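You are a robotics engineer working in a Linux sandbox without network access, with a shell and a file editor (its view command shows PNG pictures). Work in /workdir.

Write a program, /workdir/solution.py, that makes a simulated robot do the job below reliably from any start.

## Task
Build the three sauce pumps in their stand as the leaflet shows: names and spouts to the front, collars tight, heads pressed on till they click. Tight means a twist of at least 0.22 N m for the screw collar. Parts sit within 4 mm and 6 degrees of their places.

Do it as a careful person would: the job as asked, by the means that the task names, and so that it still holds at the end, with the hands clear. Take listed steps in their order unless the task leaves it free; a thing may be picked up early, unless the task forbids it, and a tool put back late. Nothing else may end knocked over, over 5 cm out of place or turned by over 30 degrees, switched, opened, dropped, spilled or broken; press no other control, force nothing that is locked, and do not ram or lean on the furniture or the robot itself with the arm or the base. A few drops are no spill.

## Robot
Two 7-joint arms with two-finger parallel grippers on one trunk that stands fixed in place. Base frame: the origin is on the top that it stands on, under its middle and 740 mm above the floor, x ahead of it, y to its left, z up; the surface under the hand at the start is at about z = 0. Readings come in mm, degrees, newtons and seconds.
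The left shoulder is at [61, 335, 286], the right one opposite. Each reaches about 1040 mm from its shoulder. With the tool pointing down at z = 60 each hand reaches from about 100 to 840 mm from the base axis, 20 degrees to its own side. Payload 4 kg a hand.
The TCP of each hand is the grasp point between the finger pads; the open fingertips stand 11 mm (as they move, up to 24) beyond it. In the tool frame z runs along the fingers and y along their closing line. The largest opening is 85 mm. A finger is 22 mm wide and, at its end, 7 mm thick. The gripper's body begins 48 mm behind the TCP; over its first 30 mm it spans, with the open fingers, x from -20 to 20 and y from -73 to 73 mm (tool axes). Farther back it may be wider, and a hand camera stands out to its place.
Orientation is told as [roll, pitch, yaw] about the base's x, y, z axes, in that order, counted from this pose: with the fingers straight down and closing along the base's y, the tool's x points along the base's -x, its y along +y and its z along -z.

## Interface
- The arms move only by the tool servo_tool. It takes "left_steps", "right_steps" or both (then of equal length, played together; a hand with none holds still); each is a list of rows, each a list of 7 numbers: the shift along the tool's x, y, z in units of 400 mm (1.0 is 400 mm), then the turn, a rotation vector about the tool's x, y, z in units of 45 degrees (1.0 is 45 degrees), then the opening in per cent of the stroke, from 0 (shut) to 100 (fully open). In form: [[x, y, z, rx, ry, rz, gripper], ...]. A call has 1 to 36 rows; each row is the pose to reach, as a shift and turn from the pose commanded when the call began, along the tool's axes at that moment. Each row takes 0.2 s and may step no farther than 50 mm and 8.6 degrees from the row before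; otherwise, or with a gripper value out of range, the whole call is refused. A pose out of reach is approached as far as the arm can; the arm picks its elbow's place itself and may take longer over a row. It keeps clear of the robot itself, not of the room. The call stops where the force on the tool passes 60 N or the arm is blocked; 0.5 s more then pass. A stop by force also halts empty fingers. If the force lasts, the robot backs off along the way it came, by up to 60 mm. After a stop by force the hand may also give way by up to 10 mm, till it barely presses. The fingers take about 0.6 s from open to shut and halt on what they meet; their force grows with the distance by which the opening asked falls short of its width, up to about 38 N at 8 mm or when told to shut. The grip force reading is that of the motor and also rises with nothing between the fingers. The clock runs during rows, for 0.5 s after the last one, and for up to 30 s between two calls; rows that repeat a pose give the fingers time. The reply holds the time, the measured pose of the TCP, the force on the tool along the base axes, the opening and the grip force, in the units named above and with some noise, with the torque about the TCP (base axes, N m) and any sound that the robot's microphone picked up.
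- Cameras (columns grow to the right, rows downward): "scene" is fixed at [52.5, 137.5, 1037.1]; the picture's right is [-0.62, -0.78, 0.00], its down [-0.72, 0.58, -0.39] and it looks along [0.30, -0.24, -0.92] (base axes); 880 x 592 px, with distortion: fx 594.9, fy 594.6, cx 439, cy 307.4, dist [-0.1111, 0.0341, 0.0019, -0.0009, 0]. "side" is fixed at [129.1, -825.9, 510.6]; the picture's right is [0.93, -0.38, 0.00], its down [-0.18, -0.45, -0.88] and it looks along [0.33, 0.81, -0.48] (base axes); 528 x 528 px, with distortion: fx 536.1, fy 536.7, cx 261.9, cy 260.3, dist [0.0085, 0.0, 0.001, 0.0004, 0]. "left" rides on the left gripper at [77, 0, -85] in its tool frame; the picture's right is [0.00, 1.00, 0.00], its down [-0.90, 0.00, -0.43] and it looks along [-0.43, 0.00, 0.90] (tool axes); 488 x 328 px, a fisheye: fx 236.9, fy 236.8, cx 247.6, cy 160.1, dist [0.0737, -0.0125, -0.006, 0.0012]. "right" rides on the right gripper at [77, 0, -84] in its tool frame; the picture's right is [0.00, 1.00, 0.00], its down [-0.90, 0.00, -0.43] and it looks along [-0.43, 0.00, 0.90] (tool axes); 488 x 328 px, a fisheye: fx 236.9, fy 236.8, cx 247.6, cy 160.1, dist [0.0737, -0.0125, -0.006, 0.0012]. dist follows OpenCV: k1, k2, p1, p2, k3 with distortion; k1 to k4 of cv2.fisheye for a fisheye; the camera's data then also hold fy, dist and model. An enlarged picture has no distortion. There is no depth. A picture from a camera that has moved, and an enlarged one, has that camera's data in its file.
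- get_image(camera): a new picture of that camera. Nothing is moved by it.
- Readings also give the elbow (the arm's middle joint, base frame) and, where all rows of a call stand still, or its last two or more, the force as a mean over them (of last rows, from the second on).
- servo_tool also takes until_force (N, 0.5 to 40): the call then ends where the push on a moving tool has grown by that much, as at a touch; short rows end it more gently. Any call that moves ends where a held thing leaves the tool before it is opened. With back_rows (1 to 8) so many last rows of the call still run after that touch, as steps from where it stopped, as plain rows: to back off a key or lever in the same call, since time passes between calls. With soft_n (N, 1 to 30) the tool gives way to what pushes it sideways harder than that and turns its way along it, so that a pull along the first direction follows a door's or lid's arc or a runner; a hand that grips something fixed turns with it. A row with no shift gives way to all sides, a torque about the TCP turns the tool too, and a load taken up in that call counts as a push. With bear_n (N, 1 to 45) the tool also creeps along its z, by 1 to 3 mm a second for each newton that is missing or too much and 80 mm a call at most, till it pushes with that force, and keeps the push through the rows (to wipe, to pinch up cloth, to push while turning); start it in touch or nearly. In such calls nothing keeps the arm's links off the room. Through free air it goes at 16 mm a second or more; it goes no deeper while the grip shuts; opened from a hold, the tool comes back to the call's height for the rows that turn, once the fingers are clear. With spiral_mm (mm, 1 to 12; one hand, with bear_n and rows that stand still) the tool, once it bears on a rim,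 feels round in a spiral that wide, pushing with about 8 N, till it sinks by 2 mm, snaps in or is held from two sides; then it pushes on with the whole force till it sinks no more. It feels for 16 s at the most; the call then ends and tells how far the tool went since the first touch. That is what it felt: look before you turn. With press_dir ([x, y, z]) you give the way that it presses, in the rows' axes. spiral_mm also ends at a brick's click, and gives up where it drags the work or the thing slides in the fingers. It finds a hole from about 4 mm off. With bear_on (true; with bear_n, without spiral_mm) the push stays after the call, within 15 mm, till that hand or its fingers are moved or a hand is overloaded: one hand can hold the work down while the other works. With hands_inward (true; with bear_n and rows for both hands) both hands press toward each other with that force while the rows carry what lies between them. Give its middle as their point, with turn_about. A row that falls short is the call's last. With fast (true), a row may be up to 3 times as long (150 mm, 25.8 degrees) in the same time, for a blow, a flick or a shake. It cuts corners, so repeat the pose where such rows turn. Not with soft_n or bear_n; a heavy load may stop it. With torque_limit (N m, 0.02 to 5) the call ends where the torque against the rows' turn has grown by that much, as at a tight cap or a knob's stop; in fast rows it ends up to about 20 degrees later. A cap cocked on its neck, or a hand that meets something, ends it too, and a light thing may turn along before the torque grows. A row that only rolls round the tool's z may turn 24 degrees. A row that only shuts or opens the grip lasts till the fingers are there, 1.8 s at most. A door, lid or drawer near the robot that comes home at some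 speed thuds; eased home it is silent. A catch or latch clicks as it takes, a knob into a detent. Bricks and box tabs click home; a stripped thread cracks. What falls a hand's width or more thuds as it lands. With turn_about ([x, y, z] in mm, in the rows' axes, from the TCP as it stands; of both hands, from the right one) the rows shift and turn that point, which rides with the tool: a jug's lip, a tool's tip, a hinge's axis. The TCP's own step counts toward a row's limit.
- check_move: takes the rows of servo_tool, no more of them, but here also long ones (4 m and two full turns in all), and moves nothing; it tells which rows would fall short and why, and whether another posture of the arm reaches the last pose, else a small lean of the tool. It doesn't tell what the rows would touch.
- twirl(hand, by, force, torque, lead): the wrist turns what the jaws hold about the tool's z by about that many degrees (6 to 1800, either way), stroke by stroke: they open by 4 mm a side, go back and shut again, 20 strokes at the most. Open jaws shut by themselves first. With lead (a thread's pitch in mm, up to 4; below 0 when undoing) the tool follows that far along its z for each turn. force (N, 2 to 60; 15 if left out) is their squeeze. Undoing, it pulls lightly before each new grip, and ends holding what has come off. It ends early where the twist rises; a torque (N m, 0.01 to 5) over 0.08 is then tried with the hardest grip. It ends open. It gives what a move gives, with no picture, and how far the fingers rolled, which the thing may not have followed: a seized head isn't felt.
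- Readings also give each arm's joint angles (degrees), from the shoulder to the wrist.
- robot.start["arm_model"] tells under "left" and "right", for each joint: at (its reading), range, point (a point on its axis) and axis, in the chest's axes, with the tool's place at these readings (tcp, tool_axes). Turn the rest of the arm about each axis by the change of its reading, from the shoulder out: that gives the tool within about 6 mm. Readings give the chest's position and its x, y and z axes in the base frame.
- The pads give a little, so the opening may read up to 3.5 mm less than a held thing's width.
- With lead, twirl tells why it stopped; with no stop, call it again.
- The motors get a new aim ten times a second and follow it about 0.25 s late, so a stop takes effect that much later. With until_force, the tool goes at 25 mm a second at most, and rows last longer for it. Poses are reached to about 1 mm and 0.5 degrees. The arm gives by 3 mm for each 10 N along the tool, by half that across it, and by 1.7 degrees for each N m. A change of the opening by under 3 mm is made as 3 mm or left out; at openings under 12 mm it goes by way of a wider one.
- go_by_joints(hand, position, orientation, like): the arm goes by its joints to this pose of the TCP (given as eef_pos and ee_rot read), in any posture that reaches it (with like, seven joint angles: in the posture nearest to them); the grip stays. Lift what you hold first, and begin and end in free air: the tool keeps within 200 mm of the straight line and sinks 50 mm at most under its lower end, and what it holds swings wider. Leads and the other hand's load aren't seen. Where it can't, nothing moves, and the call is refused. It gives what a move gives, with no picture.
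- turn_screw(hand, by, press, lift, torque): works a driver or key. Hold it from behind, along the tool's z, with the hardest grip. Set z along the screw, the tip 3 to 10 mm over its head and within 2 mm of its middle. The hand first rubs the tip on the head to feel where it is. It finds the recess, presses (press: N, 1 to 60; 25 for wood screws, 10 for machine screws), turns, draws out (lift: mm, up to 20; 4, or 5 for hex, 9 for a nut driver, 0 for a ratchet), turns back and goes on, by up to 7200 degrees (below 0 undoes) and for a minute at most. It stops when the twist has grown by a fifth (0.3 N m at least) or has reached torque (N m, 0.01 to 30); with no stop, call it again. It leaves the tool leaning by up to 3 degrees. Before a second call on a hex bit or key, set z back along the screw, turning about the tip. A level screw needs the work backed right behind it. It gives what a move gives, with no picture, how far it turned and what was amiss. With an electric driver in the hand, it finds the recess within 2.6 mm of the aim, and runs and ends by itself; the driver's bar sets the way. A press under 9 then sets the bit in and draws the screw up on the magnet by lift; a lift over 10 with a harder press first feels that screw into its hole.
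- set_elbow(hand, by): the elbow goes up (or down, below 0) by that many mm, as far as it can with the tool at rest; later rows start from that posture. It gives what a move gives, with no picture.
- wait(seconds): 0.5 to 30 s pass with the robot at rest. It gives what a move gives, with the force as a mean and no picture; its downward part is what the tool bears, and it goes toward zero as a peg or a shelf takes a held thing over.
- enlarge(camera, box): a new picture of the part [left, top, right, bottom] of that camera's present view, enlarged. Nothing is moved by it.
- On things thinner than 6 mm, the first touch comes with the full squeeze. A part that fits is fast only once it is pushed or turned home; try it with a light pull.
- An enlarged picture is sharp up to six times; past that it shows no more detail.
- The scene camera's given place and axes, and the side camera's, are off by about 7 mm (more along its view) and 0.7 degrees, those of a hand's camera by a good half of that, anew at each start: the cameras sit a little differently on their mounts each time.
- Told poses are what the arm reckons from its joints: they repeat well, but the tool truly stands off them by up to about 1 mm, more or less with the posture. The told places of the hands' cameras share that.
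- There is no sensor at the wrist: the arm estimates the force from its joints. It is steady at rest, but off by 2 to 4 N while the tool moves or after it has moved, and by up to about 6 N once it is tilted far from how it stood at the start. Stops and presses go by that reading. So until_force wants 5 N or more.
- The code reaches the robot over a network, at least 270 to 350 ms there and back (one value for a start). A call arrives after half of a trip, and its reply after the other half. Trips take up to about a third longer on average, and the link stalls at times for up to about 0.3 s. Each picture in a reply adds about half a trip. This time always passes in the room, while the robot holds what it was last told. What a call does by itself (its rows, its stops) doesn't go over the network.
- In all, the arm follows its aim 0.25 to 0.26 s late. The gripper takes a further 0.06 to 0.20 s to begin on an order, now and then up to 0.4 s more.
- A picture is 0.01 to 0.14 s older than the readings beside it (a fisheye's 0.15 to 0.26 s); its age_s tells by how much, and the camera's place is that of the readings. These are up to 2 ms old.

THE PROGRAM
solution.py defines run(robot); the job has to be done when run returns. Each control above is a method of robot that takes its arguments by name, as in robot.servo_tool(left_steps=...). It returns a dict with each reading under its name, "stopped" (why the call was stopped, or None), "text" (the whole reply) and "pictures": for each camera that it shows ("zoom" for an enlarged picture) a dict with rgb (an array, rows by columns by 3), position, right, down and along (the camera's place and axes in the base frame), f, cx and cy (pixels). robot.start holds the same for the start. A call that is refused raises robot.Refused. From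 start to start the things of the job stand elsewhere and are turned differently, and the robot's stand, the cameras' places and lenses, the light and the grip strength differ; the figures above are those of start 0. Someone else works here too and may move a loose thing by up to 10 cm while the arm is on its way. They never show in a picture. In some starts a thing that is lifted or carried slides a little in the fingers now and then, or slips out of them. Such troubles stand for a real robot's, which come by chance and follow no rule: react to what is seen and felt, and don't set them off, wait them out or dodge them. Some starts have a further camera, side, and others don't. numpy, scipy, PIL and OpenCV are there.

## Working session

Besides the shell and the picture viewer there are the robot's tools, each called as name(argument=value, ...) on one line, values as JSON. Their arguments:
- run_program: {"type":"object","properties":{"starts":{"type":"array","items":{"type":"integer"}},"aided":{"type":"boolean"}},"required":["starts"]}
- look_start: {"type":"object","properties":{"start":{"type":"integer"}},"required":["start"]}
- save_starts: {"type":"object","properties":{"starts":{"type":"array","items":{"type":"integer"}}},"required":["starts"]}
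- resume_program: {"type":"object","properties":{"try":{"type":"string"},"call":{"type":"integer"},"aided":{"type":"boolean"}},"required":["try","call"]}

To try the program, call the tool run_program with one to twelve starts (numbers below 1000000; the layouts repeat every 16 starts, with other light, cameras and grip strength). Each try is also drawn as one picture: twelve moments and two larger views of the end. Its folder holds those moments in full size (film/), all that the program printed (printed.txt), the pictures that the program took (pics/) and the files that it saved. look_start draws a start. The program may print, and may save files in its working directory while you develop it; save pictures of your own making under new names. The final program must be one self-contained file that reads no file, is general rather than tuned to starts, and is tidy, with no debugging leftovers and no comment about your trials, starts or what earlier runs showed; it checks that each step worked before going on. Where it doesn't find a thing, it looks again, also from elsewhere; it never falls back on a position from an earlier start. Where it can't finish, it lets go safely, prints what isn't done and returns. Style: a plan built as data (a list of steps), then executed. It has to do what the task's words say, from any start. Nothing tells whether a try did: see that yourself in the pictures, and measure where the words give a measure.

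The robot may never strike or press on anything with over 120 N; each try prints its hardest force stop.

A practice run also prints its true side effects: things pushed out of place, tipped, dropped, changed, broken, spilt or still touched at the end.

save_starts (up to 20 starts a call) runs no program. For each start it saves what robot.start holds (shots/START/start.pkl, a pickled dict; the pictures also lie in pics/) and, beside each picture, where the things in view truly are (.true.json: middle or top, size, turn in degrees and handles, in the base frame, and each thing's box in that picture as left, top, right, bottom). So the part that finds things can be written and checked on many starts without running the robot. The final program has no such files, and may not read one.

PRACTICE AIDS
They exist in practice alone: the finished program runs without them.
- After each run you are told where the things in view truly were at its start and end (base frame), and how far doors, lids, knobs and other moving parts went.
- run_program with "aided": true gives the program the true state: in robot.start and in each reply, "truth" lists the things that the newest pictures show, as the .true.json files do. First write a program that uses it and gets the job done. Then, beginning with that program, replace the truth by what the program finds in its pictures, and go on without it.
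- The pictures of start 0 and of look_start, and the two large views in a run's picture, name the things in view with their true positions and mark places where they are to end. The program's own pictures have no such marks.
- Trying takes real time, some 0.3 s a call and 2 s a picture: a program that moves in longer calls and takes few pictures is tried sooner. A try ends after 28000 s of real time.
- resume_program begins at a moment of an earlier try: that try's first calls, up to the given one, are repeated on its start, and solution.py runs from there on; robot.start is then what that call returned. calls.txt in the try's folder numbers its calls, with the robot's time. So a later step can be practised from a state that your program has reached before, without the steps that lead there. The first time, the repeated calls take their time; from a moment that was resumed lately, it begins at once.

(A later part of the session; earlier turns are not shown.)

run_program(starts=[64,65,67,68,74,78], aided=true)

```text
start 64: the program ran to its end; ended at 1482 s after 693 calls; force stops 0; side effects: none; picture: runs/015_start64/film.png
truly, at the start (base frame, mm): pump stand middle [452.0, -25.0, 13.0], turned -90.0 degrees; steak crock middle [512.0, 288.0, 39.0], turned 87.0 degrees; pump barrel middle [637.0, -300.0, 45.0], turned 135.0 degrees; pump plunger middle [263.0, -255.0, 30.0], turned -103.0 degrees; chili crock middle [494.0, 170.0, 39.0], turned 82.0 degrees; pump barrel middle [214.0, -397.0, 45.0], turned -54.0 degrees; pump plunger middle [327.0, -270.0, 30.0], turned -103.0 degrees; mustard crock middle [424.0, 379.0, 39.0], turned -153.0 degrees; pump barrel middle [554.0, -322.0, 45.0], turned -178.0 degrees; pump plunger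 middle [391.0, -286.0, 30.0], turned -103.0 degrees; drip pan middle [180.0, -39.0, 9.0], turned -121.0 degrees; screw collar middle [394.0, 187.0, 9.0], turned 70.0 degrees; pump head middle [325.0, -140.0, 11.0], turned -86.0 degrees; screw collar middle [255.0, 160.0, 9.0], turned -68.0 degrees; pump head middle [401.0, -202.0, 11.0], turned -88.0 degrees; screw collar middle [308.0, 319.0, 9.0], turned -147.0 degrees
truly, at the end (base frame, mm): pump stand middle [452.0, -25.0, 13.0], turned -90.0 degrees; steak crock middle [478.0, 62.0, 47.0], turned -90.0 degrees; pump barrel middle [479.0, -26.0, 63.0], turned 45.0 degrees; pump plunger middle [407.0, -125.0, 12.0], turned 18.0 degrees; chili crock middle [478.0, -26.0, 47.0], turned -90.0 degrees; pump barrel middle [478.0, -114.0, 63.0], turned 21.0 degrees; pump plunger middle [479.0, -25.0, 113.0], turned -47.0 degrees; mustard crock middle [478.0, -113.0, 47.0], turned -90.0 degrees; pump barrel middle [478.0, 62.0, 63.0], turned 112.0 degrees; pump plunger middle [477.0, 61.0, 113.0], turned 44.0 degrees; drip pan middle [180.0, -39.0, 9.0], turned -121.0 degrees; screw collar middle [478.0, 62.0, 84.0], turned -32.0 degrees; pump head middle [453.0, 61.0, 141.0], turned -91.0 degrees; screw collar middle [478.0, -26.0, 84.0], turned 146.0 degrees; pump head middle [455.0, -25.0, 141.0], turned -91.0 degrees; screw collar middle [478.0, -113.0, 84.0], turned 157.0 degrees
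mustard head: it stops 7 mm over its seat
mustard head: the plunger is not where it was
mustard head: the plunger is not where it was
mustard head: the plunger is not where it was
mustard head: it stays -3 mm from home
mustard head: it stays -3 mm from home
mustard head: it stays -5 mm from home
mustard head: it stays -4 mm from home
Not done: mustard head, drip pan

start 65: the program ran to its end; ended at 1369 s after 637 calls; force stops 0; side effects: none; picture: runs/015_start65/film.png
truly, at the start (base frame, mm): pump stand middle [414.0, -355.0, 13.0], turned 90.0 degrees; steak crock middle [472.0, -163.0, 39.0], turned -30.0 degrees; pump barrel middle [201.0, -782.0, 45.0], turned 117.0 degrees; pump plunger middle [359.0, -695.0, 30.0], turned -90.0 degrees; chili crock middle [615.0, -105.0, 39.0], turned -2.0 degrees; pump barrel middle [560.0, -684.0, 45.0], turned -79.0 degrees; pump plunger middle [425.0, -695.0, 30.0], turned -90.0 degrees; mustard crock middle [480.0, -37.0, 39.0], turned 7.0 degrees; pump barrel middle [244.0, -626.0, 45.0], turned -131.0 degrees; pump plunger middle [491.0, -694.0, 30.0], turned -90.0 degrees; drip pan middle [145.0, -463.0, 9.0], turned -155.0 degrees; screw collar middle [384.0, -125.0, 9.0], turned -73.0 degrees; pump head middle [320.0, -555.0, 11.0], turned 164.0 degrees; screw collar middle [304.0, -247.0, 9.0], turned 88.0 degrees; pump head middle [399.0, -574.0, 11.0], turned -108.0 degrees; screw collar middle [228.0, -148.0, 9.0], turned -53.0 degrees
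truly, at the end (base frame, mm): pump stand middle [414.0, -355.0, 13.0], turned 90.0 degrees; steak crock middle [388.0, -444.0, 47.0], turned 90.0 degrees; pump barrel middle [388.0, -267.0, 63.0], turned 91.0 degrees; pump plunger middle [387.0, -355.0, 113.0], turned 0.0 degrees; chili crock middle [388.0, -355.0, 47.0], turned 90.0 degrees; pump barrel middle [387.0, -355.0, 63.0], turned -162.0 degrees; pump plunger middle [388.0, -444.0, 113.0], turned -17.0 degrees; mustard crock middle [388.0, -267.0, 47.0], turned 90.0 degrees; pump barrel middle [388.0, -444.0, 63.0], turned 34.0 degrees; pump plunger middle [389.0, -267.0, 114.0], turned -164.0 degrees; drip pan middle [453.0, -356.0, 15.0], turned -90.0 degrees; screw collar middle [388.0, -355.0, 84.0], turned 157.0 degrees; pump head middle [411.0, -355.0, 141.0], turned 91.0 degrees; screw collar middle [388.0, -444.0, 84.0], turned -134.0 degrees; pump head middle [412.0, -444.0, 141.0], turned 90.0 degrees; screw collar middle [388.0, -267.0, 84.0], turned 162.0 degrees
mustard collar: the left arm stopped on its way: out of reach
mustard collar: the left arm stopped on its way: out of reach
mustard collar: the left arm stopped on its way: out of reach
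mustard collar: the left arm stopped on its way: out of reach
mustard collar: the left arm stopped on its way: out of reach
mustard collar: the left arm stopped on its way: out of reach
chili head: it stops 7 mm over its seat
All three pumps are built.

start 67: the program ran to its end; ended at 1221 s after 591 calls; force stops 0; side effects: none; picture: runs/015_start67/film.png
truly, at the start (base frame, mm): pump stand middle [399.0, -124.0, 13.0], turned -90.0 degrees; steak crock middle [192.0, 3.0, 39.0], turned -95.0 degrees; pump barrel middle [252.0, -459.0, 45.0], turned 115.0 degrees; pump plunger middle [390.0, -359.0, 30.0], turned -89.0 degrees; chili crock middle [544.0, 230.0, 39.0], turned -72.0 degrees; pump barrel middle [563.0, -434.0, 45.0], turned -23.0 degrees; pump plunger middle [456.0, -358.0, 30.0], turned -89.0 degrees; mustard crock middle [173.0, 101.0, 39.0], turned -131.0 degrees; pump barrel middle [208.0, -384.0, 45.0], turned 9.0 degrees; pump plunger middle [522.0, -357.0, 30.0], turned -89.0 degrees; drip pan middle [151.0, -205.0, 9.0], turned 20.0 degrees; screw collar middle [434.0, 81.0, 9.0], turned -110.0 degrees; pump head middle [237.0, -304.0, 11.0], turned -106.0 degrees; screw collar middle [274.0, 4.0, 9.0], turned -74.0 degrees; pump head middle [388.0, -291.0, 11.0], turned -91.0 degrees; screw collar middle [422.0, 236.0, 9.0], turned -143.0 degrees
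truly, at the end (base frame, mm): pump stand middle [399.0, -124.0, 13.0], turned -90.0 degrees; steak crock middle [426.0, -212.0, 47.0], turned 91.0 degrees; pump barrel middle [425.0, -36.0, 63.0], turned 162.0 degrees; pump plunger middle [425.0, -123.0, 113.0], turned -15.0 degrees; chili crock middle [425.0, -124.0, 47.0], turned 92.0 degrees; pump barrel middle [427.0, -211.0, 63.0], turned -112.0 degrees; pump plunger middle [426.0, -212.0, 113.0], turned -45.0 degrees; mustard crock middle [425.0, -36.0, 47.0], turned 92.0 degrees; pump barrel middle [425.0, -124.0, 63.0], turned 116.0 degrees; pump plunger middle [425.0, -36.0, 114.0], turned 45.0 degrees; drip pan middle [151.0, -205.0, 9.0], turned 20.0 degrees; screw collar middle [426.0, -212.0, 84.0], turned 135.0 degrees; pump head middle [237.0, -304.0, 11.0], turned -106.0 degrees; screw collar middle [425.0, -124.0, 84.0], turned -82.0 degrees; pump head middle [450.0, -211.0, 141.0], turned 92.0 degrees; screw collar middle [425.0, -36.0, 84.0], turned 148.0 degrees
chili head: it stays -3 mm from home
chili head: it stays -5 mm from home
chili head: it stays -4 mm from home
chili head: it stays -3 mm from home
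chili head: it stays -3 mm from home
chili head: it stays -3 mm from home
chili head: it stays -5 mm from home
Not done: chili head, mustard head, drip pan

start 68: the program ran to its end; ended at 1219 s after 540 calls; force stops 0; side effects: none; picture: runs/015_start68/film.png
truly, at the start (base frame, mm): pump stand middle [380.0, -45.0, 13.0], turned -97.0 degrees; steak crock middle [437.0, 248.0, 39.0], turned 113.0 degrees; pump barrel middle [148.0, -401.0, 45.0], turned 137.0 degrees; pump plunger middle [284.0, -328.0, 30.0], turned -86.0 degrees; chili crock middle [122.0, -71.0, 39.0], turned -173.0 degrees; pump barrel middle [438.0, -429.0, 47.0], turned 10.0 degrees; pump plunger middle [350.0, -323.0, 30.0], turned -86.0 degrees; mustard crock middle [552.0, 278.0, 39.0], turned 170.0 degrees; pump barrel middle [233.0, -387.0, 45.0], turned 71.0 degrees; pump plunger middle [416.0, -318.0, 30.0], turned -86.0 degrees; drip pan middle [222.0, -53.0, 9.0], turned -100.0 degrees; screw collar middle [412.0, 163.0, 9.0], turned -107.0 degrees; pump head middle [186.0, -220.0, 11.0], turned -81.0 degrees; screw collar middle [115.0, 47.0, 9.0], turned -165.0 degrees; pump head middle [295.0, -259.0, 11.0], turned -94.0 degrees; screw collar middle [297.0, 202.0, 9.0], turned -122.0 degrees
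truly, at the end (base frame, mm): pump stand middle [380.0, -45.0, 13.0], turned -97.0 degrees; steak crock middle [418.0, 38.0, 47.0], turned -97.0 degrees; pump barrel middle [148.0, -401.0, 45.0], turned 137.0 degrees; pump plunger middle [284.0, -328.0, 30.0], turned -86.0 degrees; chili crock middle [407.0, -49.0, 47.0], turned -97.0 degrees; pump barrel middle [438.0, -429.0, 47.0], turned 10.0 degrees; pump plunger middle [350.0, -323.0, 30.0], turned -86.0 degrees; mustard crock middle [526.0, 180.0, 45.0], turned -175.0 degrees; pump barrel middle [233.0, -387.0, 45.0], turned 71.0 degrees; pump plunger middle [416.0, -318.0, 30.0], turned -86.0 degrees; drip pan middle [222.0, -53.0, 9.0], turned -100.0 degrees; screw collar middle [412.0, 163.0, 9.0], turned -107.0 degrees; pump head middle [186.0, -220.0, 11.0], turned -81.0 degrees; screw collar middle [115.0, 47.0, 9.0], turned -165.0 degrees; pump head middle [295.0, -259.0, 11.0], turned -94.0 degrees; screw collar middle [297.0, 202.0, 9.0], turned -122.0 degrees
chili crock: its name can't be made out where it stood
chili crock: it slipped from the fingers
mustard crock: it slipped from the fingers
mustard crock: it is nowhere to be seen
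mustard crock: it is nowhere to be seen
mustard crock: it is nowhere to be seen
mustard crock: it is nowhere to be seen
mustard crock: it is nowhere to be seen
mustard crock: it is nowhere to be seen
Not done: mustard crock, steak barrel, chili barrel, mustard barrel, steak collar, chili collar, mustard collar, steak plunger, chili plunger, mustard plunger, steak head, chili head, mustard head, drip pan

start 74: the program ran to its end; ended at 1300 s after 589 calls; force stops 0; side effects: none; picture: runs/015_start74/film.png
truly, at the start (base frame, mm): pump stand middle [395.0, -400.0, 13.0], turned -94.0 degrees; steak crock middle [484.0, -87.0, 39.0], turned -54.0 degrees; pump barrel middle [244.0, -490.0, 45.0], turned -66.0 degrees; pump plunger middle [339.0, -689.0, 30.0], turned -86.0 degrees; chili crock middle [386.0, -201.0, 39.0], turned -69.0 degrees; pump barrel middle [346.0, -805.0, 45.0], turned 72.0 degrees; pump plunger middle [405.0, -684.0, 30.0], turned -86.0 degrees; mustard crock middle [355.0, -30.0, 39.0], turned -166.0 degrees; pump barrel middle [606.0, -728.0, 45.0], turned -90.0 degrees; pump plunger middle [471.0, -679.0, 30.0], turned -86.0 degrees; drip pan middle [172.0, -403.0, 9.0], turned 93.0 degrees; screw collar middle [387.0, -119.0, 9.0], turned -72.0 degrees; pump head middle [245.0, -585.0, 11.0], turned 27.0 degrees; screw collar middle [255.0, -233.0, 9.0], turned 27.0 degrees; pump head middle [328.0, -593.0, 11.0], turned -73.0 degrees; screw collar middle [156.0, -136.0, 9.0], turned -56.0 degrees
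truly, at the end (base frame, mm): pump stand middle [395.0, -400.0, 13.0], turned -94.0 degrees; steak crock middle [428.0, -315.0, 47.0], turned -94.0 degrees; pump barrel middle [428.0, -315.0, 63.0], turned -25.0 degrees; pump plunger middle [414.0, -490.0, 113.0], turned -18.0 degrees; chili crock middle [422.0, -403.0, 47.0], turned -94.0 degrees; pump barrel middle [414.0, -490.0, 63.0], turned -29.0 degrees; pump plunger middle [428.0, -314.0, 113.0], turned -3.0 degrees; mustard crock middle [415.0, -490.0, 47.0], turned -94.0 degrees; pump barrel middle [422.0, -402.0, 63.0], turned 40.0 degrees; pump plunger middle [421.0, -402.0, 114.0], turned -20.0 degrees; drip pan middle [391.0, -109.0, 9.0], turned 121.0 degrees; screw collar middle [422.0, -403.0, 84.0], turned 71.0 degrees; pump head middle [390.0, -488.0, 141.0], turned -93.0 degrees; screw collar middle [428.0, -315.0, 84.0], turned 59.0 degrees; pump head middle [404.0, -313.0, 141.0], turned -94.0 degrees; screw collar middle [415.0, -490.0, 84.0], turned 34.0 degrees
drip pan: it sits 4 mm aside, 4 mm high and 3 degrees off
drip pan: no hand can take it as it lies
drip pan: no hand can take it as it lies
drip pan: no hand can take it as it lies
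drip pan: no hand can take it as it lies
drip pan: no hand can take it as it lies
drip pan: no hand can take it as it lies
Not done: drip pan

start 78: the program ran to its end; ended at 1324 s after 638 calls; force stops 0; side effects: none; picture: runs/015_start78/film.png
truly, at the start (base frame, mm): pump stand middle [394.0, -519.0, 13.0], turned -94.0 degrees; steak crock middle [604.0, -147.0, 39.0], turned 10.0 degrees; pump barrel middle [237.0, -868.0, 45.0], turned -32.0 degrees; pump plunger middle [385.0, -776.0, 30.0], turned -87.0 degrees; chili crock middle [234.0, -172.0, 39.0], turned -105.0 degrees; pump barrel middle [302.0, -817.0, 45.0], turned 92.0 degrees; pump plunger middle [451.0, -773.0, 30.0], turned -87.0 degrees; mustard crock middle [473.0, -263.0, 39.0], turned -56.0 degrees; pump barrel middle [213.0, -733.0, 45.0], turned 129.0 degrees; pump plunger middle [517.0, -769.0, 30.0], turned -87.0 degrees; drip pan middle [190.0, -526.0, 9.0], turned -119.0 degrees; screw collar middle [387.0, -225.0, 9.0], turned -94.0 degrees; pump head middle [307.0, -706.0, 11.0], turned -103.0 degrees; screw collar middle [297.0, -320.0, 9.0], turned -63.0 degrees; pump head middle [409.0, -695.0, 11.0], turned -88.0 degrees; screw collar middle [222.0, -309.0, 9.0], turned -104.0 degrees
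truly, at the end (base frame, mm): pump stand middle [392.0, -535.0, 13.0], turned -87.0 degrees; steak crock middle [413.0, -446.0, 47.0], turned -86.0 degrees; pump barrel middle [404.0, -621.0, 55.0], turned -70.0 degrees; pump plunger middle [413.0, -446.0, 113.0], turned -12.0 degrees; chili crock middle [419.0, -533.0, 47.0], turned -87.0 degrees; pump barrel middle [419.0, -534.0, 63.0], turned 95.0 degrees; pump plunger middle [418.0, -533.0, 114.0], turned -28.0 degrees; mustard crock middle [419.0, -615.0, 54.0], turned -70.0 degrees; pump barrel middle [412.0, -446.0, 63.0], turned 112.0 degrees; pump plunger middle [357.0, -640.0, 55.0], turned -64.0 degrees; drip pan middle [190.0, -526.0, 9.0], turned -119.0 degrees; screw collar middle [385.0, -628.0, 54.0], turned 110.0 degrees; pump head middle [393.0, -535.0, 141.0], turned -87.0 degrees; screw collar middle [413.0, -446.0, 84.0], turned 110.0 degrees; pump head middle [389.0, -447.0, 141.0], turned -87.0 degrees; screw collar middle [419.0, -533.0, 84.0], turned -38.0 degrees
mustard head: it stops 6 mm over its seat
mustard head: the plunger is not where it was
mustard head: it stays -3 mm from home
mustard head: it stays -3 mm from home
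mustard head: it stays -3 mm from home
mustard head: it stays -3 mm from home
mustard head: it stays -3 mm from home
mustard head: it stays -3 mm from home
Not done: mustard head, drip pan
```

```bash
cd /workdir && grep -v '^   #' runs/015_start64/log.txt | awk '/STEP mustard plunger/,0' | cut -c1-200 | head -90
```

```text
==== STEP mustard plunger real 1270
  way left cost 9 lean 0 turn 0
  refit pick 1 True plunger [ 262.1 -254.9    5. ] yaw 77.3 lean 0.0 sc 0.86 | true-est [-0.1 -0.1  0. ] dyaw 90 tilt 0 z [5.0, 55.0]
  refit pick 2 True plunger [ 261.8 -255.     5. ] yaw 77.3 lean 0.0 sc 0.70 | true-est [ 0.2 -0.   0. ] dyaw 90 tilt 0 z [5.0, 55.0]
  -> 0.202173954139802
  refit set_in 1 True barrel [ 478.1 -114.4   18. ] yaw 74.6 lean 0.1 sc 0.76 | true-est [ 0.   0.5 -0. ] dyaw -144 tilt 0 z [18.0, 108.0]
  inhand False plunger [ 476.8 -114.5  131.7] yaw 134.7 lean 0.1 sc 0.70 | true-est [ 0.2 -0.5  0.3] dyaw 89 tilt 1 z [132.0, 182.0]
  -> 13.300000000000011
  -> (np.float64(0.4000000000000057), False)
  -> 0.06364791498327804
  -> (np.float64(-0.136352085016739), False)
  refit check 2 True plunger [ 478. -115.   88.] yaw 134.7 lean 0.3 sc 0.78 | true-est [0.2 1.  1. ] dyaw 89 tilt 0 z [88.0, 139.0]
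  misfit [0.6 0.  0.3]
==== STEP steak head real 1349
  way left cost 17 lean 0 turn -15
  refit pick 1 True head [ 349.1 -139.2    0. ] yaw -176.0 lean 0.0 sc 0.79 | true-est [-0.2  0.9  0.5] dyaw -0 tilt 0 z [0.0, 21.0]
  refit pick 2 True head [ 349.1 -139.2    0. ] yaw -176.0 lean 0.0 sc 0.76 | true-est [-0.1  0.9  0.5] dyaw -0 tilt 0 z [0.0, 21.0]
  -> -0.1087712549568991
  refit set_in 1 True plunger [477.3  61.   89.5] yaw -135.3 lean 0.5 sc 0.50 | true-est [ 0.5  1.1 -0.5] dyaw 89 tilt 1 z [88.0, 139.0]
  inhand False head [478.4  59.8 161.8] yaw 179.3 lean 0.1 sc 0.76 | true-est [-0.4 -0.1  0.8] dyaw -0 tilt 0 z [162.0, 183.0]
  -> 7.699999999999989
  inhand False head [477.8  60.2 137.7] yaw 179.7 lean 0.3 sc 0.76 | true-est [-0.8  0.7 -0.1] dyaw -1 tilt 0 z [138.0, 159.0]
         ['the left tool went since the first touch: [-3.5, -0.3, -1.1]']
         ['heard: snap']
  -> (np.float64(0.19999999999998863), True)
  refit check 2 True head [477.1  59.7 130. ] yaw 179.0 lean 0.8 sc 0.71 | true-est [0.  0.8 0.8] dyaw 0 tilt 1 z [130.0, 152.0]
  misfit [1.1 0.  1. ]
==== STEP chili head real 1489
  way left cost 22 lean 0 turn -15
  refit pick 1 True head [ 425.7 -202.5    0. ] yaw -178.4 lean 0.0 sc 0.80 | true-est [-0.7  1.1  0.5] dyaw 0 tilt 0 z [0.0, 21.0]
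  refit pick 2 True head [ 425.5 -202.6    0. ] yaw -178.4 lean 0.0 sc 0.71 | true-est [-0.5  1.3  0.5] dyaw 0 tilt 0 z [0.0, 21.0]
  -> 0.3912287450431009
  refit set_in 1 True plunger [479.  -26.3  88. ] yaw 134.4 lean 0.2 sc 0.82 | true-est [-1.1  1.4  1. ] dyaw 89 tilt 2 z [88.0, 139.0]
  inhand False head [479.4 -25.9 162.1] yaw 179.6 lean 0.0 sc 0.71 | true-est [-0.4 -0.3  0.4] dyaw -1 tilt 0 z [162.0, 184.0]
  -> 8.0
  inhand False head [480.2 -27.1 138. ] yaw 179.6 lean 0.3 sc 0.71 | true-est [-0.1 -0.1 -0.4] dyaw -1 tilt 0 z [138.0, 159.0]
         ['the left tool went since the first touch: [0.4, -4.3, -2.4]']
         ['heard: snap']
  -> (np.float64(0.6999999999999886), True)
  refit check 2 True head [478.7 -26.  130. ] yaw 179.5 lean 0.7 sc 0.68 | true-est [0.4 0.8 0.8] dyaw -1 tilt 2 z [130.0, 152.0]
  misfit [0.6 0.  0.7]
==== STEP mustard head real 1634
  way right cost 24 lean 0 turn 30
  refit pick 1 True head [ 490.9 -251.8    0. ] yaw -170.1 lean 0.0 sc 0.74 | true-est [-12.3 230.9 130.5] dyaw -11 tilt 2 z [130.0, 152.0]
  refit pick 2 True head [ 491.3 -252.     1.5] yaw -170.3 lean 0.9 sc 0.68 | true-est [-12.6 231.  129.2] dyaw -11 tilt 2 z [130.0, 152.0]
  -> 0.07052145595367065
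  refit set_in 1 True plunger [ 476.  -114.6   88. ] yaw 134.7 lean 0.3 sc 0.45 | true-est [2.1 0.5 1. ] dyaw 89 tilt 0 z [88.0, 139.0]
  inhand False head [ 475.5 -114.3  162.7] yaw 179.5 lean 0.4 sc 0.68 | true-est [  3.5  89.2 -32.2] dyaw -1 tilt 2 z [130.0, 152.0]
  -> 7.725134215377608
  inhand False head [ 476.4 -113.9  137.7] yaw 179.5 lean 0.5 sc 0.68 | true-est [ 2.6 88.8 -7.1] dyaw -0 tilt 2 z [130.0, 152.0]
         ['the right tool went since the first touch: [-0.2, -0.7, -0.6]']
!! mustard head: it stops 7 mm over its seat
         ['heard: thud']
  refit set_in 1 False plunger [ 476.  -114.6   88. ] yaw 134.7 lean 0.3 sc 0.45 | true-est [ 3.1 89.5  0. ] dyaw 88 tilt 0 z [88.0, 139.0]
  setback the plunger is not where it was
!! mustard head: the plunger is not where it was
  inhand False head [306.2 -84.4  29.7] yaw -149.8 lean 0.3 sc 0.68 | true-est [169.5  71.5 100.8] dyaw -31 tilt 2 z [130.0, 152.0]
  -> 1.5251342153776193
  way right cost 23 lean 0 turn -30
  refit pick 1 True head [305.5 -85.5   1.5] yaw -150.5 lean 0.3 sc 0.76 | true-est [170.3  72.4 129. ] dyaw -30 tilt 2 z [130.0, 152.0]
  refit pick 2 True head [305.7 -85.5   1.5] yaw -150.5 lean 0.3 sc 0.71 | true-est [170.2  72.3 129. ] dyaw -30 tilt 2 z [130.0, 152.0]
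  -> -0.03302470060018692
  refit set_in 1 False plunger [ 473.8 -113.5   88. ] yaw 135.0 lean 0.3 sc 0.45 | true-est [ 5.4 88.5  0. ] dyaw 88 tilt 0 z [88.0, 139.0]
  setback the plunger is not where it was
!! mustard head: the plunger is not where it was
  inhand False head [304.  -85.7  30.1] yaw -150.0 lean 0.4 sc 0.71 | true-est [171.8  72.7 100.2] dyaw -31 tilt 2 z [130.0, 152.0]
  -> 1.52285746991868
  way left cost 25 lean 0 turn -30
  refit pick 1 True head [307.4 -85.4   1.5] yaw -150.7 lean 0.2 sc 0.73 | true-est [168.6  72.1 129.1] dyaw -30 tilt 2 z [130.0, 152.0]
  refit pick 2 True head [307.1 -85.4  -0.4] yaw -150.7 lean 0.4 sc 0.74 | true-est [168.8  72.2 130.9] dyaw -30 tilt 2 z [130.0, 152.0]
  -> -0.5180935169664487
  refit set_in 1 False plunger [ 473.6 -113.6   88. ] yaw 135.0 lean 0.3 sc 0.45 | true-est [ 5.5 88.5  0. ] dyaw 88 tilt 0 z [88.0, 139.0]
  setback the plunger is not where it was
!! mustard head: the plunger is not where it was
  inhand False head [ 309.5 -100.5   30.2] yaw 179.8 lean 0.0 sc 0.74 | true-est [169.5  75.5 100.3] dyaw -1 tilt 2 z [130.0, 152.0]
  -> 0.009125694410254681
  way right cost 25 lean 0 turn 150
  refit pick 1 True head [ 309.  -100.6    0. ] yaw 179.8 lean 0.1 sc 0.72 | true-est [170.   75.6 130.5] dyaw -1 tilt 2 z [130.0, 152.0]
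  refit pick 2 True head [ 308.9 -100.8    0. ] yaw 179.9 lean 0.1 sc 0.68 | true-est [170.1  75.7 130.5] dyaw -1 tilt 2 z [130.0, 152.0]
  -> -0.017896769799875756
  refit set_in 1 True plunger [ 472.5 -112.6   88. ] yaw 135.0 lean 0.3 sc 0.40 | true-est [ 6.6 87.5  0. ] dyaw 88 tilt 0 z [88.0, 139.0]
  inhand False head [ 472.3 -111.8  161.4] yaw -179.9 lean 0.4 sc 0.68 | true-est [  6.8  86.8 -30.8] dyaw -1 tilt 2 z [130.0, 152.0]
  -> -2.7897689218076778
  -> (np.float64(-5.289768921807678), False)
  -> -3.3363520850167276
  -> (np.float64(-3.3363520850167276), False)
  setback it stays -3 mm from home
!! mustard head: it stays -3 mm from home
  -> -3.0363520850167447
  -> (np.float64(-3.0363520850167447), False)
```

View /workdir/runs/015_start65/film.png

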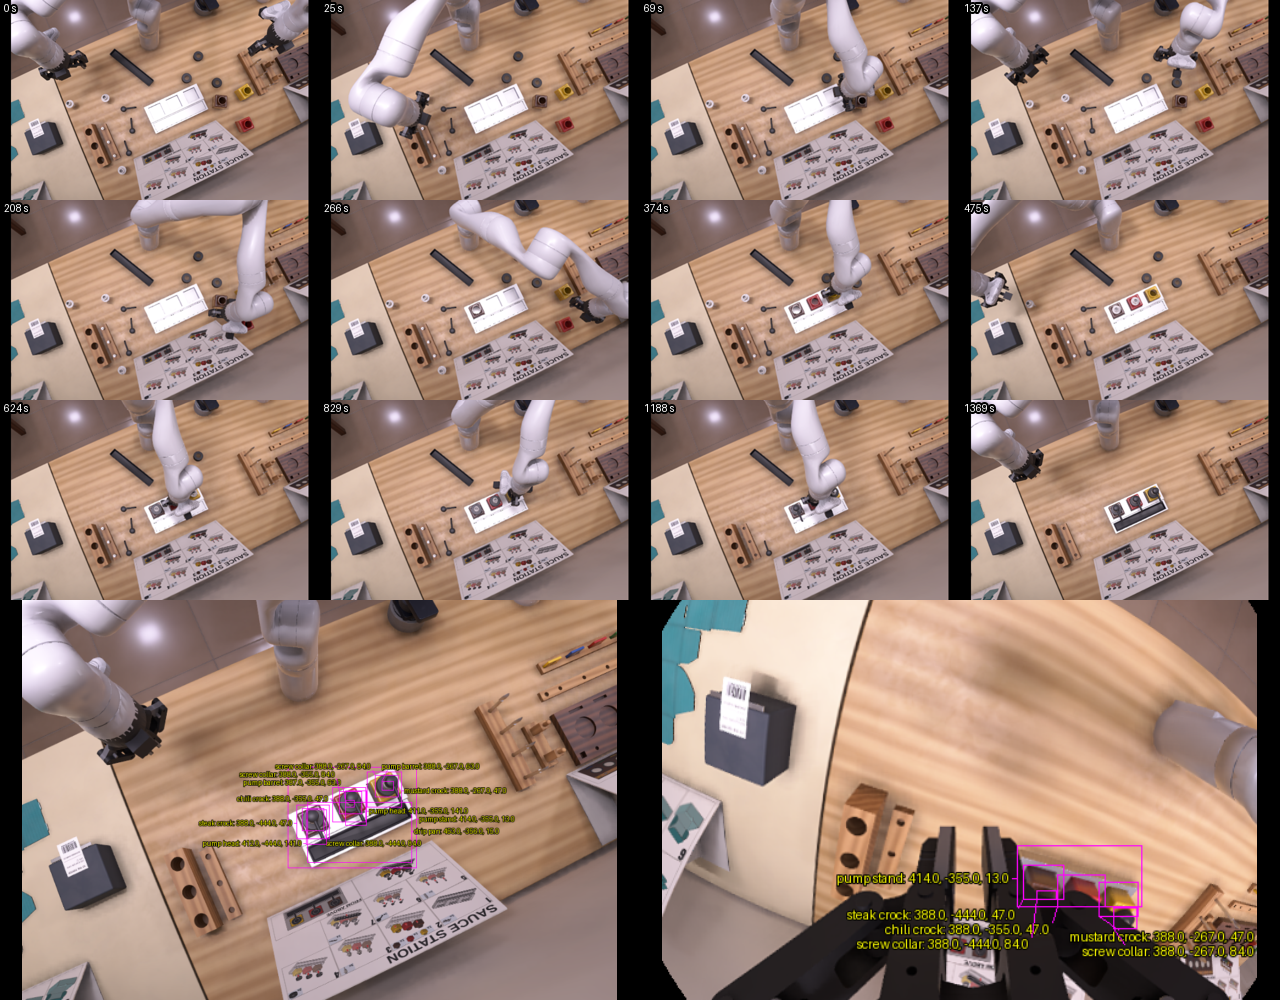

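```bash
cd /workdir && awk '/STEP chili head/,/not where it was/' runs/015_start64/log.txt | grep -A14 'inhand False head \[479.4\|inhand False head \[ 475.5' | sed 's/ q \[.*\]//' | cut -c1-220; grep -n "thud" runs/015_start*/log.txt
```

```text
  inhand False head [479.4 -25.9 162.1] yaw 179.6 lean 0.0 sc 0.71 | true-est [-0.4 -0.3  0.4] dyaw -1 tilt 0 z [162.0, 184.0]
   #520 l set_in/align servo 3 {'until_force': 8} t 1126 [478.9 -26.7 176.7] [  0.    0.  164.6] F [-0.7  0.6  1.9] w 25.7 
   #521 l set_in/align servo 1 {'until_force': 8} t 1127 [479.1 -26.7 173.5] [  0.    0.  164.1] F [-0.8  0.9  1.4] w 25.7 
   #522 l set_in/lower servo 7 {'until_force': 7} t 1130 [480.5 -27.1 165.4] [  0.1   0.3 164.6] F [-0.1 -0.3  1.4] w 25.7 stopped in row 6 (left hand): the force on the tool changed by as much as was asked; the commande
  -> 8.0
   #523 picture 137 f 739
  inhand False head [480.2 -27.1 138. ] yaw 179.6 lean 0.3 sc 0.71 | true-est [-0.1 -0.1 -0.4] dyaw -1 tilt 0 z [138.0, 159.0]
   #524 l set_in servo 2 {'bear_n': 10, 'spiral_mm': 4, 'press_dir': [1.2246467991473532e-16, -0.0, 1.0]} t 1150 [481.  -31.  162.7] [  0.    0.7 164.7] F [0.1 3.2 7.6] w 25.7 
         ['the left tool went since the first touch: [0.4, -4.3, -2.4]']
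   #525 l set_in/press servo 1  t 1151 [480.4 -29.9 162.3] [  0.1   0.9 164.7] F [ 1.   3.4 12.7] w 25.7 
   #526 l set_in/press servo 1  t 1152 [479.9 -27.7 161.8] [  0.2   1.  164.7] F [ 1.3  2.3 15.3] w 25.7 
   #527 l set_in/press servo 1  t 1153 [480.  -27.8 161.6] [  0.3   0.9 164.7] F [-0.5  3.  18.8] w 25.7 
   #528 l set_in/press servo 1  t 1154 [479.7 -27.4 158.3] [  0.3   0.9 164.7] F [ 0.3  2.2 16.3] w 25.7 
         ['heard: snap']
   #529 l set_in/press servo 1  t 1155 [479.9 -27.5 158.2] [  0.2   0.9 164.7] F [-0.8  3.6 20.3] w 25.7 
--
  inhand False head [ 475.5 -114.3  162.7] yaw 179.5 lean 0.4 sc 0.68 | true-est [  3.5  89.2 -32.2] dyaw -1 tilt 2 z [130.0, 152.0]
   #551 r set_in/align servo 3 {'until_force': 8} t 1201 [ 475.9 -114.5  176. ] [   0.2   -0.1 -150.5] F [-0.5  0.1  0.2] w 25.9 
   #552 r set_in/align servo 1 {'until_force': 8} t 1202 [ 476.4 -114.2  174.1] [   0.2    0.  -150.5] F [-0.3  0.  -0.2] w 25.9 
   #553 r set_in/lower servo 7 {'until_force': 7} t 1204 [ 476.5 -114.   165.1] [  -0.2    0.5 -150.5] F [ 0.6  1.5 -1.5] w 25.9 stopped in row 6 (right hand): the force on the tool changed by as much as was asked; the c
  -> 7.725134215377608
   #554 picture 144 f 768
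  inhand False head [ 476.4 -113.9  137.7] yaw 179.5 lean 0.5 sc 0.68 | true-est [ 2.6 88.8 -7.1] dyaw -0 tilt 2 z [130.0, 152.0]
   #555 r set_in servo 2 {'bear_n': 10, 'spiral_mm': 4, 'press_dir': [1.2246467991473532e-16, -0.0, 1.0]} t 1224 [ 476.8 -114.4  164.4] [   0.     0.3 -149.8] F [1.  0.6 5.5] w 25.9 
         ['the right tool went since the first touch: [-0.2, -0.7, -0.6]']
!! mustard head: it stops 7 mm over its seat
   #556 r set_in servo 1  t 1226 [ 475.7 -115.1  182.1] [  -0.2   -0.2 -150.3] F [ 1.   0.4 -2. ] w 25.9 
   #557 r set_in/peek servo 3  t 1228 [ 423.5 -143.6  185.2] [   0.1    0.  -150.8] F [ 0.9 -1.2 -1.8] w 25.9 
         ['heard: thud']
   #558 picture 145 f 1279
  refit set_in 1 False plunger [ 476.  -114.6   88. ] yaw 134.7 lean 0.3 sc 0.45 | true-est [ 3.1 89.5  0. ] dyaw 88 tilt 0 z [88.0, 139.0]
runs/015_start64/log.txt:780:         ['heard: thud']
```

```bash
cd /workdir && for s in 65 67 74 78; do echo "=== $s"; grep -v '^   #' runs/015_start$s/log.txt | awk '/STEP steak head/,/STEP drip/' | grep -v 'refit pick\|  way' | cut -c1-150 | head -42; done
```

```text
=== 65
==== STEP steak head real 1402
  -> -0.40877125495689626
  refit set_in 1 True plunger [ 388.  -444.7   88. ] yaw 163.8 lean 0.6 sc 0.76 | true-est [-0.8  0.7  0. ] dyaw 89 tilt 1 z [88.0, 139.0]
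  inhand False head [ 388.5 -444.9  161.1] yaw -0.1 lean 0.3 sc 0.70 | true-est [ 0.5 -0.  -0.5] dyaw 0 tilt 0 z [161.0, 182.0]
  -> 7.700000000000017
  inhand False head [ 388.  -445.   137.7] yaw 0.3 lean 0.2 sc 0.70 | true-est [ 1.  -0.1 -0.1] dyaw -0 tilt 0 z [137.0, 159.0]
         ['the right tool went since the first touch: [1.1, -4.0, -2.1]']
         ['heard: snap']
  -> (np.float64(0.4000000000000057), True)
  refit check 2 True head [ 387.7 -444.   130. ] yaw 0.2 lean 0.1 sc 0.66 | true-est [ 0.2 -0.1  0.6] dyaw -0 tilt 1 z [130.0, 152.0]
  misfit [0.8 0.  0.3]
==== STEP chili head real 1545
  -> -0.708771254956897
  refit set_in 1 True plunger [ 387.4 -354.3   89.3] yaw 179.8 lean 0.6 sc 0.75 | true-est [-0.3  0.5 -0.3] dyaw 90 tilt 0 z [88.0, 139.0]
  inhand False head [ 387.4 -355.5  162. ] yaw 0.0 lean 0.4 sc 0.67 | true-est [0.5 0.5 0.7] dyaw 1 tilt 0 z [162.0, 183.0]
  -> 7.0
!! chili head: it stops 7 mm over its seat
  refit set_in 1 True plunger [ 387.6 -354.2   89.3] yaw 179.8 lean 0.6 sc 0.76 | true-est [-0.4  0.4 -1.3] dyaw 90 tilt 0 z [88.0, 139.0]
  inhand False head [ 387.4 -354.7  162.5] yaw 0.0 lean 0.2 sc 0.67 | true-est [-0.4  0.7 -0. ] dyaw 1 tilt 0 z [163.0, 184.0]
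  -> 7.600000000000023
  inhand False head [ 388.1 -354.4  137.6] yaw 0.0 lean 0.3 sc 0.67 | true-est [-0.1  0.4 -0.2] dyaw 1 tilt 0 z [138.0, 159.0]
         ['the right tool went since the first touch: [-2.6, 0.0, -1.5]']
         ['heard: snap']
  -> (np.float64(-0.19999999999998863), True)
  refit check 2 True head [ 386.9 -355.1  130. ] yaw 0.6 lean 0.6 sc 0.64 | true-est [ 0.2 -0.2  0.3] dyaw 0 tilt 0 z [130.0, 152.0]
  misfit [0.6 0.  0.8]
==== STEP mustard head real 1715
  -> -0.3087712549568984
  refit set_in 1 True plunger [ 389.7 -266.8   89.3] yaw 15.1 lean 2.0 sc 0.78 | true-est [-0.9 -0.  -0.3] dyaw 90 tilt 0 z [88.0, 139.0]
  inhand False head [ 387.9 -267.9  161.7] yaw -0.0 lean 0.1 sc 0.60 | true-est [ -0.9 -87.1 -31.2] dyaw 1 tilt 0 z [130.0, 152.0]
  -> 8.099999999999994
  inhand False head [ 388.6 -266.7  138.1] yaw 0.0 lean 0.4 sc 0.60 | true-est [ -1.6 -88.3  -7.6] dyaw 1 tilt 0 z [130.0, 152.0]
         ['the right tool went since the first touch: [0.6, -2.6, -1.4]']
         ['heard: snap']
  -> (np.float64(-0.5), True)
  refit check 2 True head [ 390.6 -266.9  130. ] yaw -0.4 lean 0.5 sc 0.59 | true-est [ -3.6 -87.9   0.4] dyaw 1 tilt 0 z [130.0, 152.0]
  misfit [2.6 0.  0.7]
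==== STEP drip pan real 1879
=== 67
==== STEP steak head real 1307
  -> -0.2891417345380667
  refit set_in 1 True plunger [ 427.8 -211.    88. ] yaw 135.6 lean 0.2 sc 0.70 | true-est [-0.8  0.   1. ] dyaw 89 tilt 1 z [88.0, 139.0]
  inhand False head [ 428.2 -211.2  162.1] yaw 0.2 lean 0.2 sc 0.62 | true-est [-0.2  0.  -0.7] dyaw 1 tilt 0 z [162.0, 183.0]
  -> 7.100000000000023
  inhand False head [ 428.1 -210.4  137.1] yaw 0.8 lean 0.2 sc 0.62 | true-est [-1.1  0.1 -0.7] dyaw 0 tilt 0 z [137.0, 158.0]
         ['the right tool went since the first touch: [-1.8, -3.1, -2.4]']
         ['heard: snap']
  -> (np.float64(0.4000000000000341), True)
  refit check 2 True head [ 427.  -211.2  130. ] yaw 1.8 lean 0.7 sc 0.66 | true-est [-0.8 -0.5  0.2] dyaw 0 tilt 0 z [130.0, 152.0]
  misfit [0.7 0.  1.5]
==== STEP chili head real 1429
  -> 0.19279300262007837
  refit set_in 1 True plunger [ 425.6 -123.3   88. ] yaw 165.4 lean 0.1 sc 0.74 | true-est [0.5 0.3 0. ] dyaw 90 tilt 0 z [88.0, 138.0]
  inhand True head [ 420.6 -127.4  159.4] yaw 0.3 lean 4.5 sc 0.62 | true-est [  4.7 -84.2 -27.2] dyaw 2 tilt 0 z [130.0, 152.0]
  -> 6.299500434994883
  -> (np.float64(5.199500434994889), False)
  -> -3.136352085016739
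  -> (np.float64(-3.136352085016739), False)
  setback it stays -3 mm from home
!! chili head: it stays -3 mm from home
  -> -2.8363520850167276
  -> (np.float64(-4.936352085016722), False)
  setback it stays -5 mm from home
!! chili head: it stays -5 mm from home
  -> -3.5363520850167447
  -> (np.float64(-3.5363520850167447), False)
  setback it stays -4 mm from home
!! chili head: it stays -4 mm from home
  -> -3.436352085016722
  -> (np.float64(-3.436352085016722), False)
  setback it stays -3 mm from home
!! chili head: it stays -3 mm from home
  -> -3.136352085016739
  -> (np.float64(-3.136352085016739), False)
  setback it stays -3 mm from home
!! chili head: it stays -3 mm from home
  -> -3.2363520850167333
  -> (np.float64(-3.2363520850167333), False)
  setback it stays -3 mm from home
!! chili head: it stays -3 mm from home
  -> -2.7363520850167333
=== 74
==== STEP steak head real 1369
  -> -0.07115059859820505
  refit set_in 1 True plunger [ 429.1 -315.3   88. ] yaw 176.3 lean 0.9 sc 0.86 | true-est [-0.7  0.2  0. ] dyaw 91 tilt 0 z [88.0, 139.0]
  inhand False head [ 428.3 -316.2  161.3] yaw 176.4 lean 0.4 sc 0.75 | true-est [-1.4  0.6  0.1] dyaw -0 tilt 0 z [162.0, 183.0]
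  -> 6.400000000000006
         ['heard: snap']
  -> (np.float64(0.19999999999998863), True)
  refit check 2 True head [ 427.4 -314.5  130. ] yaw 175.5 lean 0.3 sc 0.73 | true-est [ 0.5 -0.5  0.5] dyaw 0 tilt 0 z [130.0, 152.0]
  misfit [1.1 0.  0.8]
==== STEP chili head real 1441
  -> 0.09122874504310374
  refit set_in 1 True plunger [ 421.3 -403.1   88. ] yaw 161.6 lean 0.3 sc 0.79 | true-est [0.7 1.  0. ] dyaw 90 tilt 0 z [88.0, 138.0]
  inhand False head [ 421.9 -403.8  161.2] yaw 176.2 lean 0.1 sc 0.72 | true-est [  6.1  89.2 -30.7] dyaw -0 tilt 0 z [130.0, 152.0]
  -> 7.199999999999989
  inhand False head [ 422.7 -403.   137.2] yaw 176.2 lean 0.3 sc 0.72 | true-est [ 5.3 88.4 -6.6] dyaw -0 tilt 0 z [130.0, 152.0]
         ['the right tool went since the first touch: [-3.2, -0.8, -4.2]']
         ['heard: snap']
  -> (np.float64(-2.6000000000000227), True)
  refit check 2 True head [ 421.2 -402.1  130. ] yaw 176.2 lean 0.2 sc 0.70 | true-est [ 5.8 88.5  0.6] dyaw -0 tilt 1 z [130.0, 152.0]
  misfit [0.8 0.  0.3]
==== STEP mustard head real 1584
  -> 0.22884940140179566
  refit set_in 1 True plunger [ 414.4 -489.5   88. ] yaw 161.0 lean 0.7 sc 0.76 | true-est [-0.1 -0.5  1. ] dyaw 91 tilt 0 z [88.0, 139.0]
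  inhand False head [ 413.9 -488.4  161.1] yaw 176.4 lean 0.3 sc 0.70 | true-est [ 0.  -0.1  0.4] dyaw -0 tilt 0 z [161.0, 182.0]
  -> 7.499999999999972
  inhand False head [ 415.1 -489.7  137.5] yaw 176.5 lean 0.1 sc 0.70 | true-est [-1.2  0.3 -0. ] dyaw -1 tilt 0 z [137.0, 159.0]
         ['the right tool went since the first touch: [-0.5, -1.3, -1.2]']
         ['heard: snap']
  -> (np.float64(-1.400000000000034), True)
  refit check 2 True head [ 413.8 -489.7  130. ] yaw 176.4 lean 0.8 sc 0.62 | true-est [0.3 0.2 0.8] dyaw 1 tilt 0 z [130.0, 152.0]
  misfit [0.3 0.  0.8]
==== STEP drip pan real 1742
=== 78
==== STEP steak head real 1339
  -> 0.1288494014017978
  refit set_in 1 True plunger [ 425.8 -433.3   88. ] yaw 160.9 lean 0.3 sc 0.73 | true-est [-0.9  0.2  0. ] dyaw 90 tilt 1 z [88.0, 139.0]
  inhand False head [ 425.4 -433.1  162.7] yaw 176.0 lean 0.4 sc 0.70 | true-est [-0.5 -0.7 -0.2] dyaw -0 tilt 0 z [163.0, 184.0]
  -> 7.5
  inhand False head [ 427.  -433.8  137.5] yaw 176.1 lean 0.2 sc 0.70 | true-est [-0.1 -0.8 -0.1] dyaw -0 tilt 0 z [138.0, 159.0]
         ['the right tool went since the first touch: [-0.5, -0.4, -1.0]']
         ['heard: snap']
  -> (np.float64(-0.8000000000000114), True)
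  refit check 2 True head [ 425.8 -433.   130. ] yaw 176.1 lean 0.3 sc 0.69 | true-est [0.1 0.3 0.6] dyaw -0 tilt 1 z [130.0, 152.0]
  misfit [0.2 0.  0.3]
==== STEP chili head real 1468
  -> 0.29122874504310303
  refit set_in 1 True plunger [ 422.6 -522.3   88. ] yaw 145.9 lean 0.9 sc 0.81 | true-est [-1.4  0.   1. ] dyaw 89 tilt 1 z [88.0, 139.0]
  inhand False head [ 423.  -522.1  162.4] yaw 176.0 lean 0.5 sc 0.68 | true-est [-1.  -0.6  0.2] dyaw -0 tilt 0 z [162.0, 183.0]
  -> 6.699999999999989
         ['heard: snap']
  -> (np.float64(6.099999999999994), False)
  -> 1.1636479149832724
  -> (np.float64(0.863647914983261), False)
  refit check 2 True head [ 421.4 -521.2  130. ] yaw 176.6 lean 0.1 sc 0.71 | true-est [-0.4 -0.2  1.4] dyaw 0 tilt 0 z [131.0, 152.0]
  misfit [0.9 0.  0.6]
==== STEP mustard head real 1562
  -> -0.0711505985982015
  refit set_in 1 True plunger [ 416.3 -609.7   88. ] yaw 11.2 lean 0.1 sc 0.62 | true-est [-0.4 -0.3  0. ] dyaw 89 tilt 1 z [88.0, 139.0]
  inhand False head [ 416.8 -611.1  161.7] yaw 176.0 lean 0.1 sc 0.61 | true-est [  4.2  89.4 -30.2] dyaw 1 tilt 0 z [131.0, 152.0]
  -> 7.200000000000017
  inhand False head [ 417.2 -610.5  137.2] yaw 176.1 lean 0.3 sc 0.61 | true-est [ 3.8 88.9 -5.6] dyaw 1 tilt 0 z [131.0, 152.0]
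         ['the right tool went since the first touch: [3.6, -3.4, -1.2]']
!! mustard head: it stops 6 mm over its seat
  refit set_in 1 False plunger [ 416.3 -609.7   88. ] yaw 11.2 lean 0.1 sc 0.62 | true-est [-49.4   3.7  13. ] dyaw 90 tilt 25 z [100.0, 151.0]
  setback the plunger is not where it was
!! mustard head: the plunger is not where it was
  inhand True head [ 260.4 -728.1   30.2] yaw -150.0 lean 0.1 sc 0.61 | true-est [153.3 205.1 100.3] dyaw -27 tilt 3 z [128.0, 153.0]
  -> -2.9405305661819874
  -> 0.012633707555849583
  refit set_in 1 True plunger [ 425.6 -625.3   88. ] yaw 18.7 lean 0.1 sc 0.34 | true-est [-68.6 -14.7 -58. ] dyaw -173 tilt 90 z [47.0, 62.0]
  inhand False head [ 425.9 -625.7  162.2] yaw -176.6 lean 0.0 sc 0.74 | true-est [ -8.9  92.2 -31.7] dyaw -0 tilt 3 z [128.0, 153.0]
  -> -3.3765205051897738
  -> (np.float64(-3.3765205051897738), False)
  -> -3.136352085016739
  -> (np.float64(-3.136352085016739), False)
```

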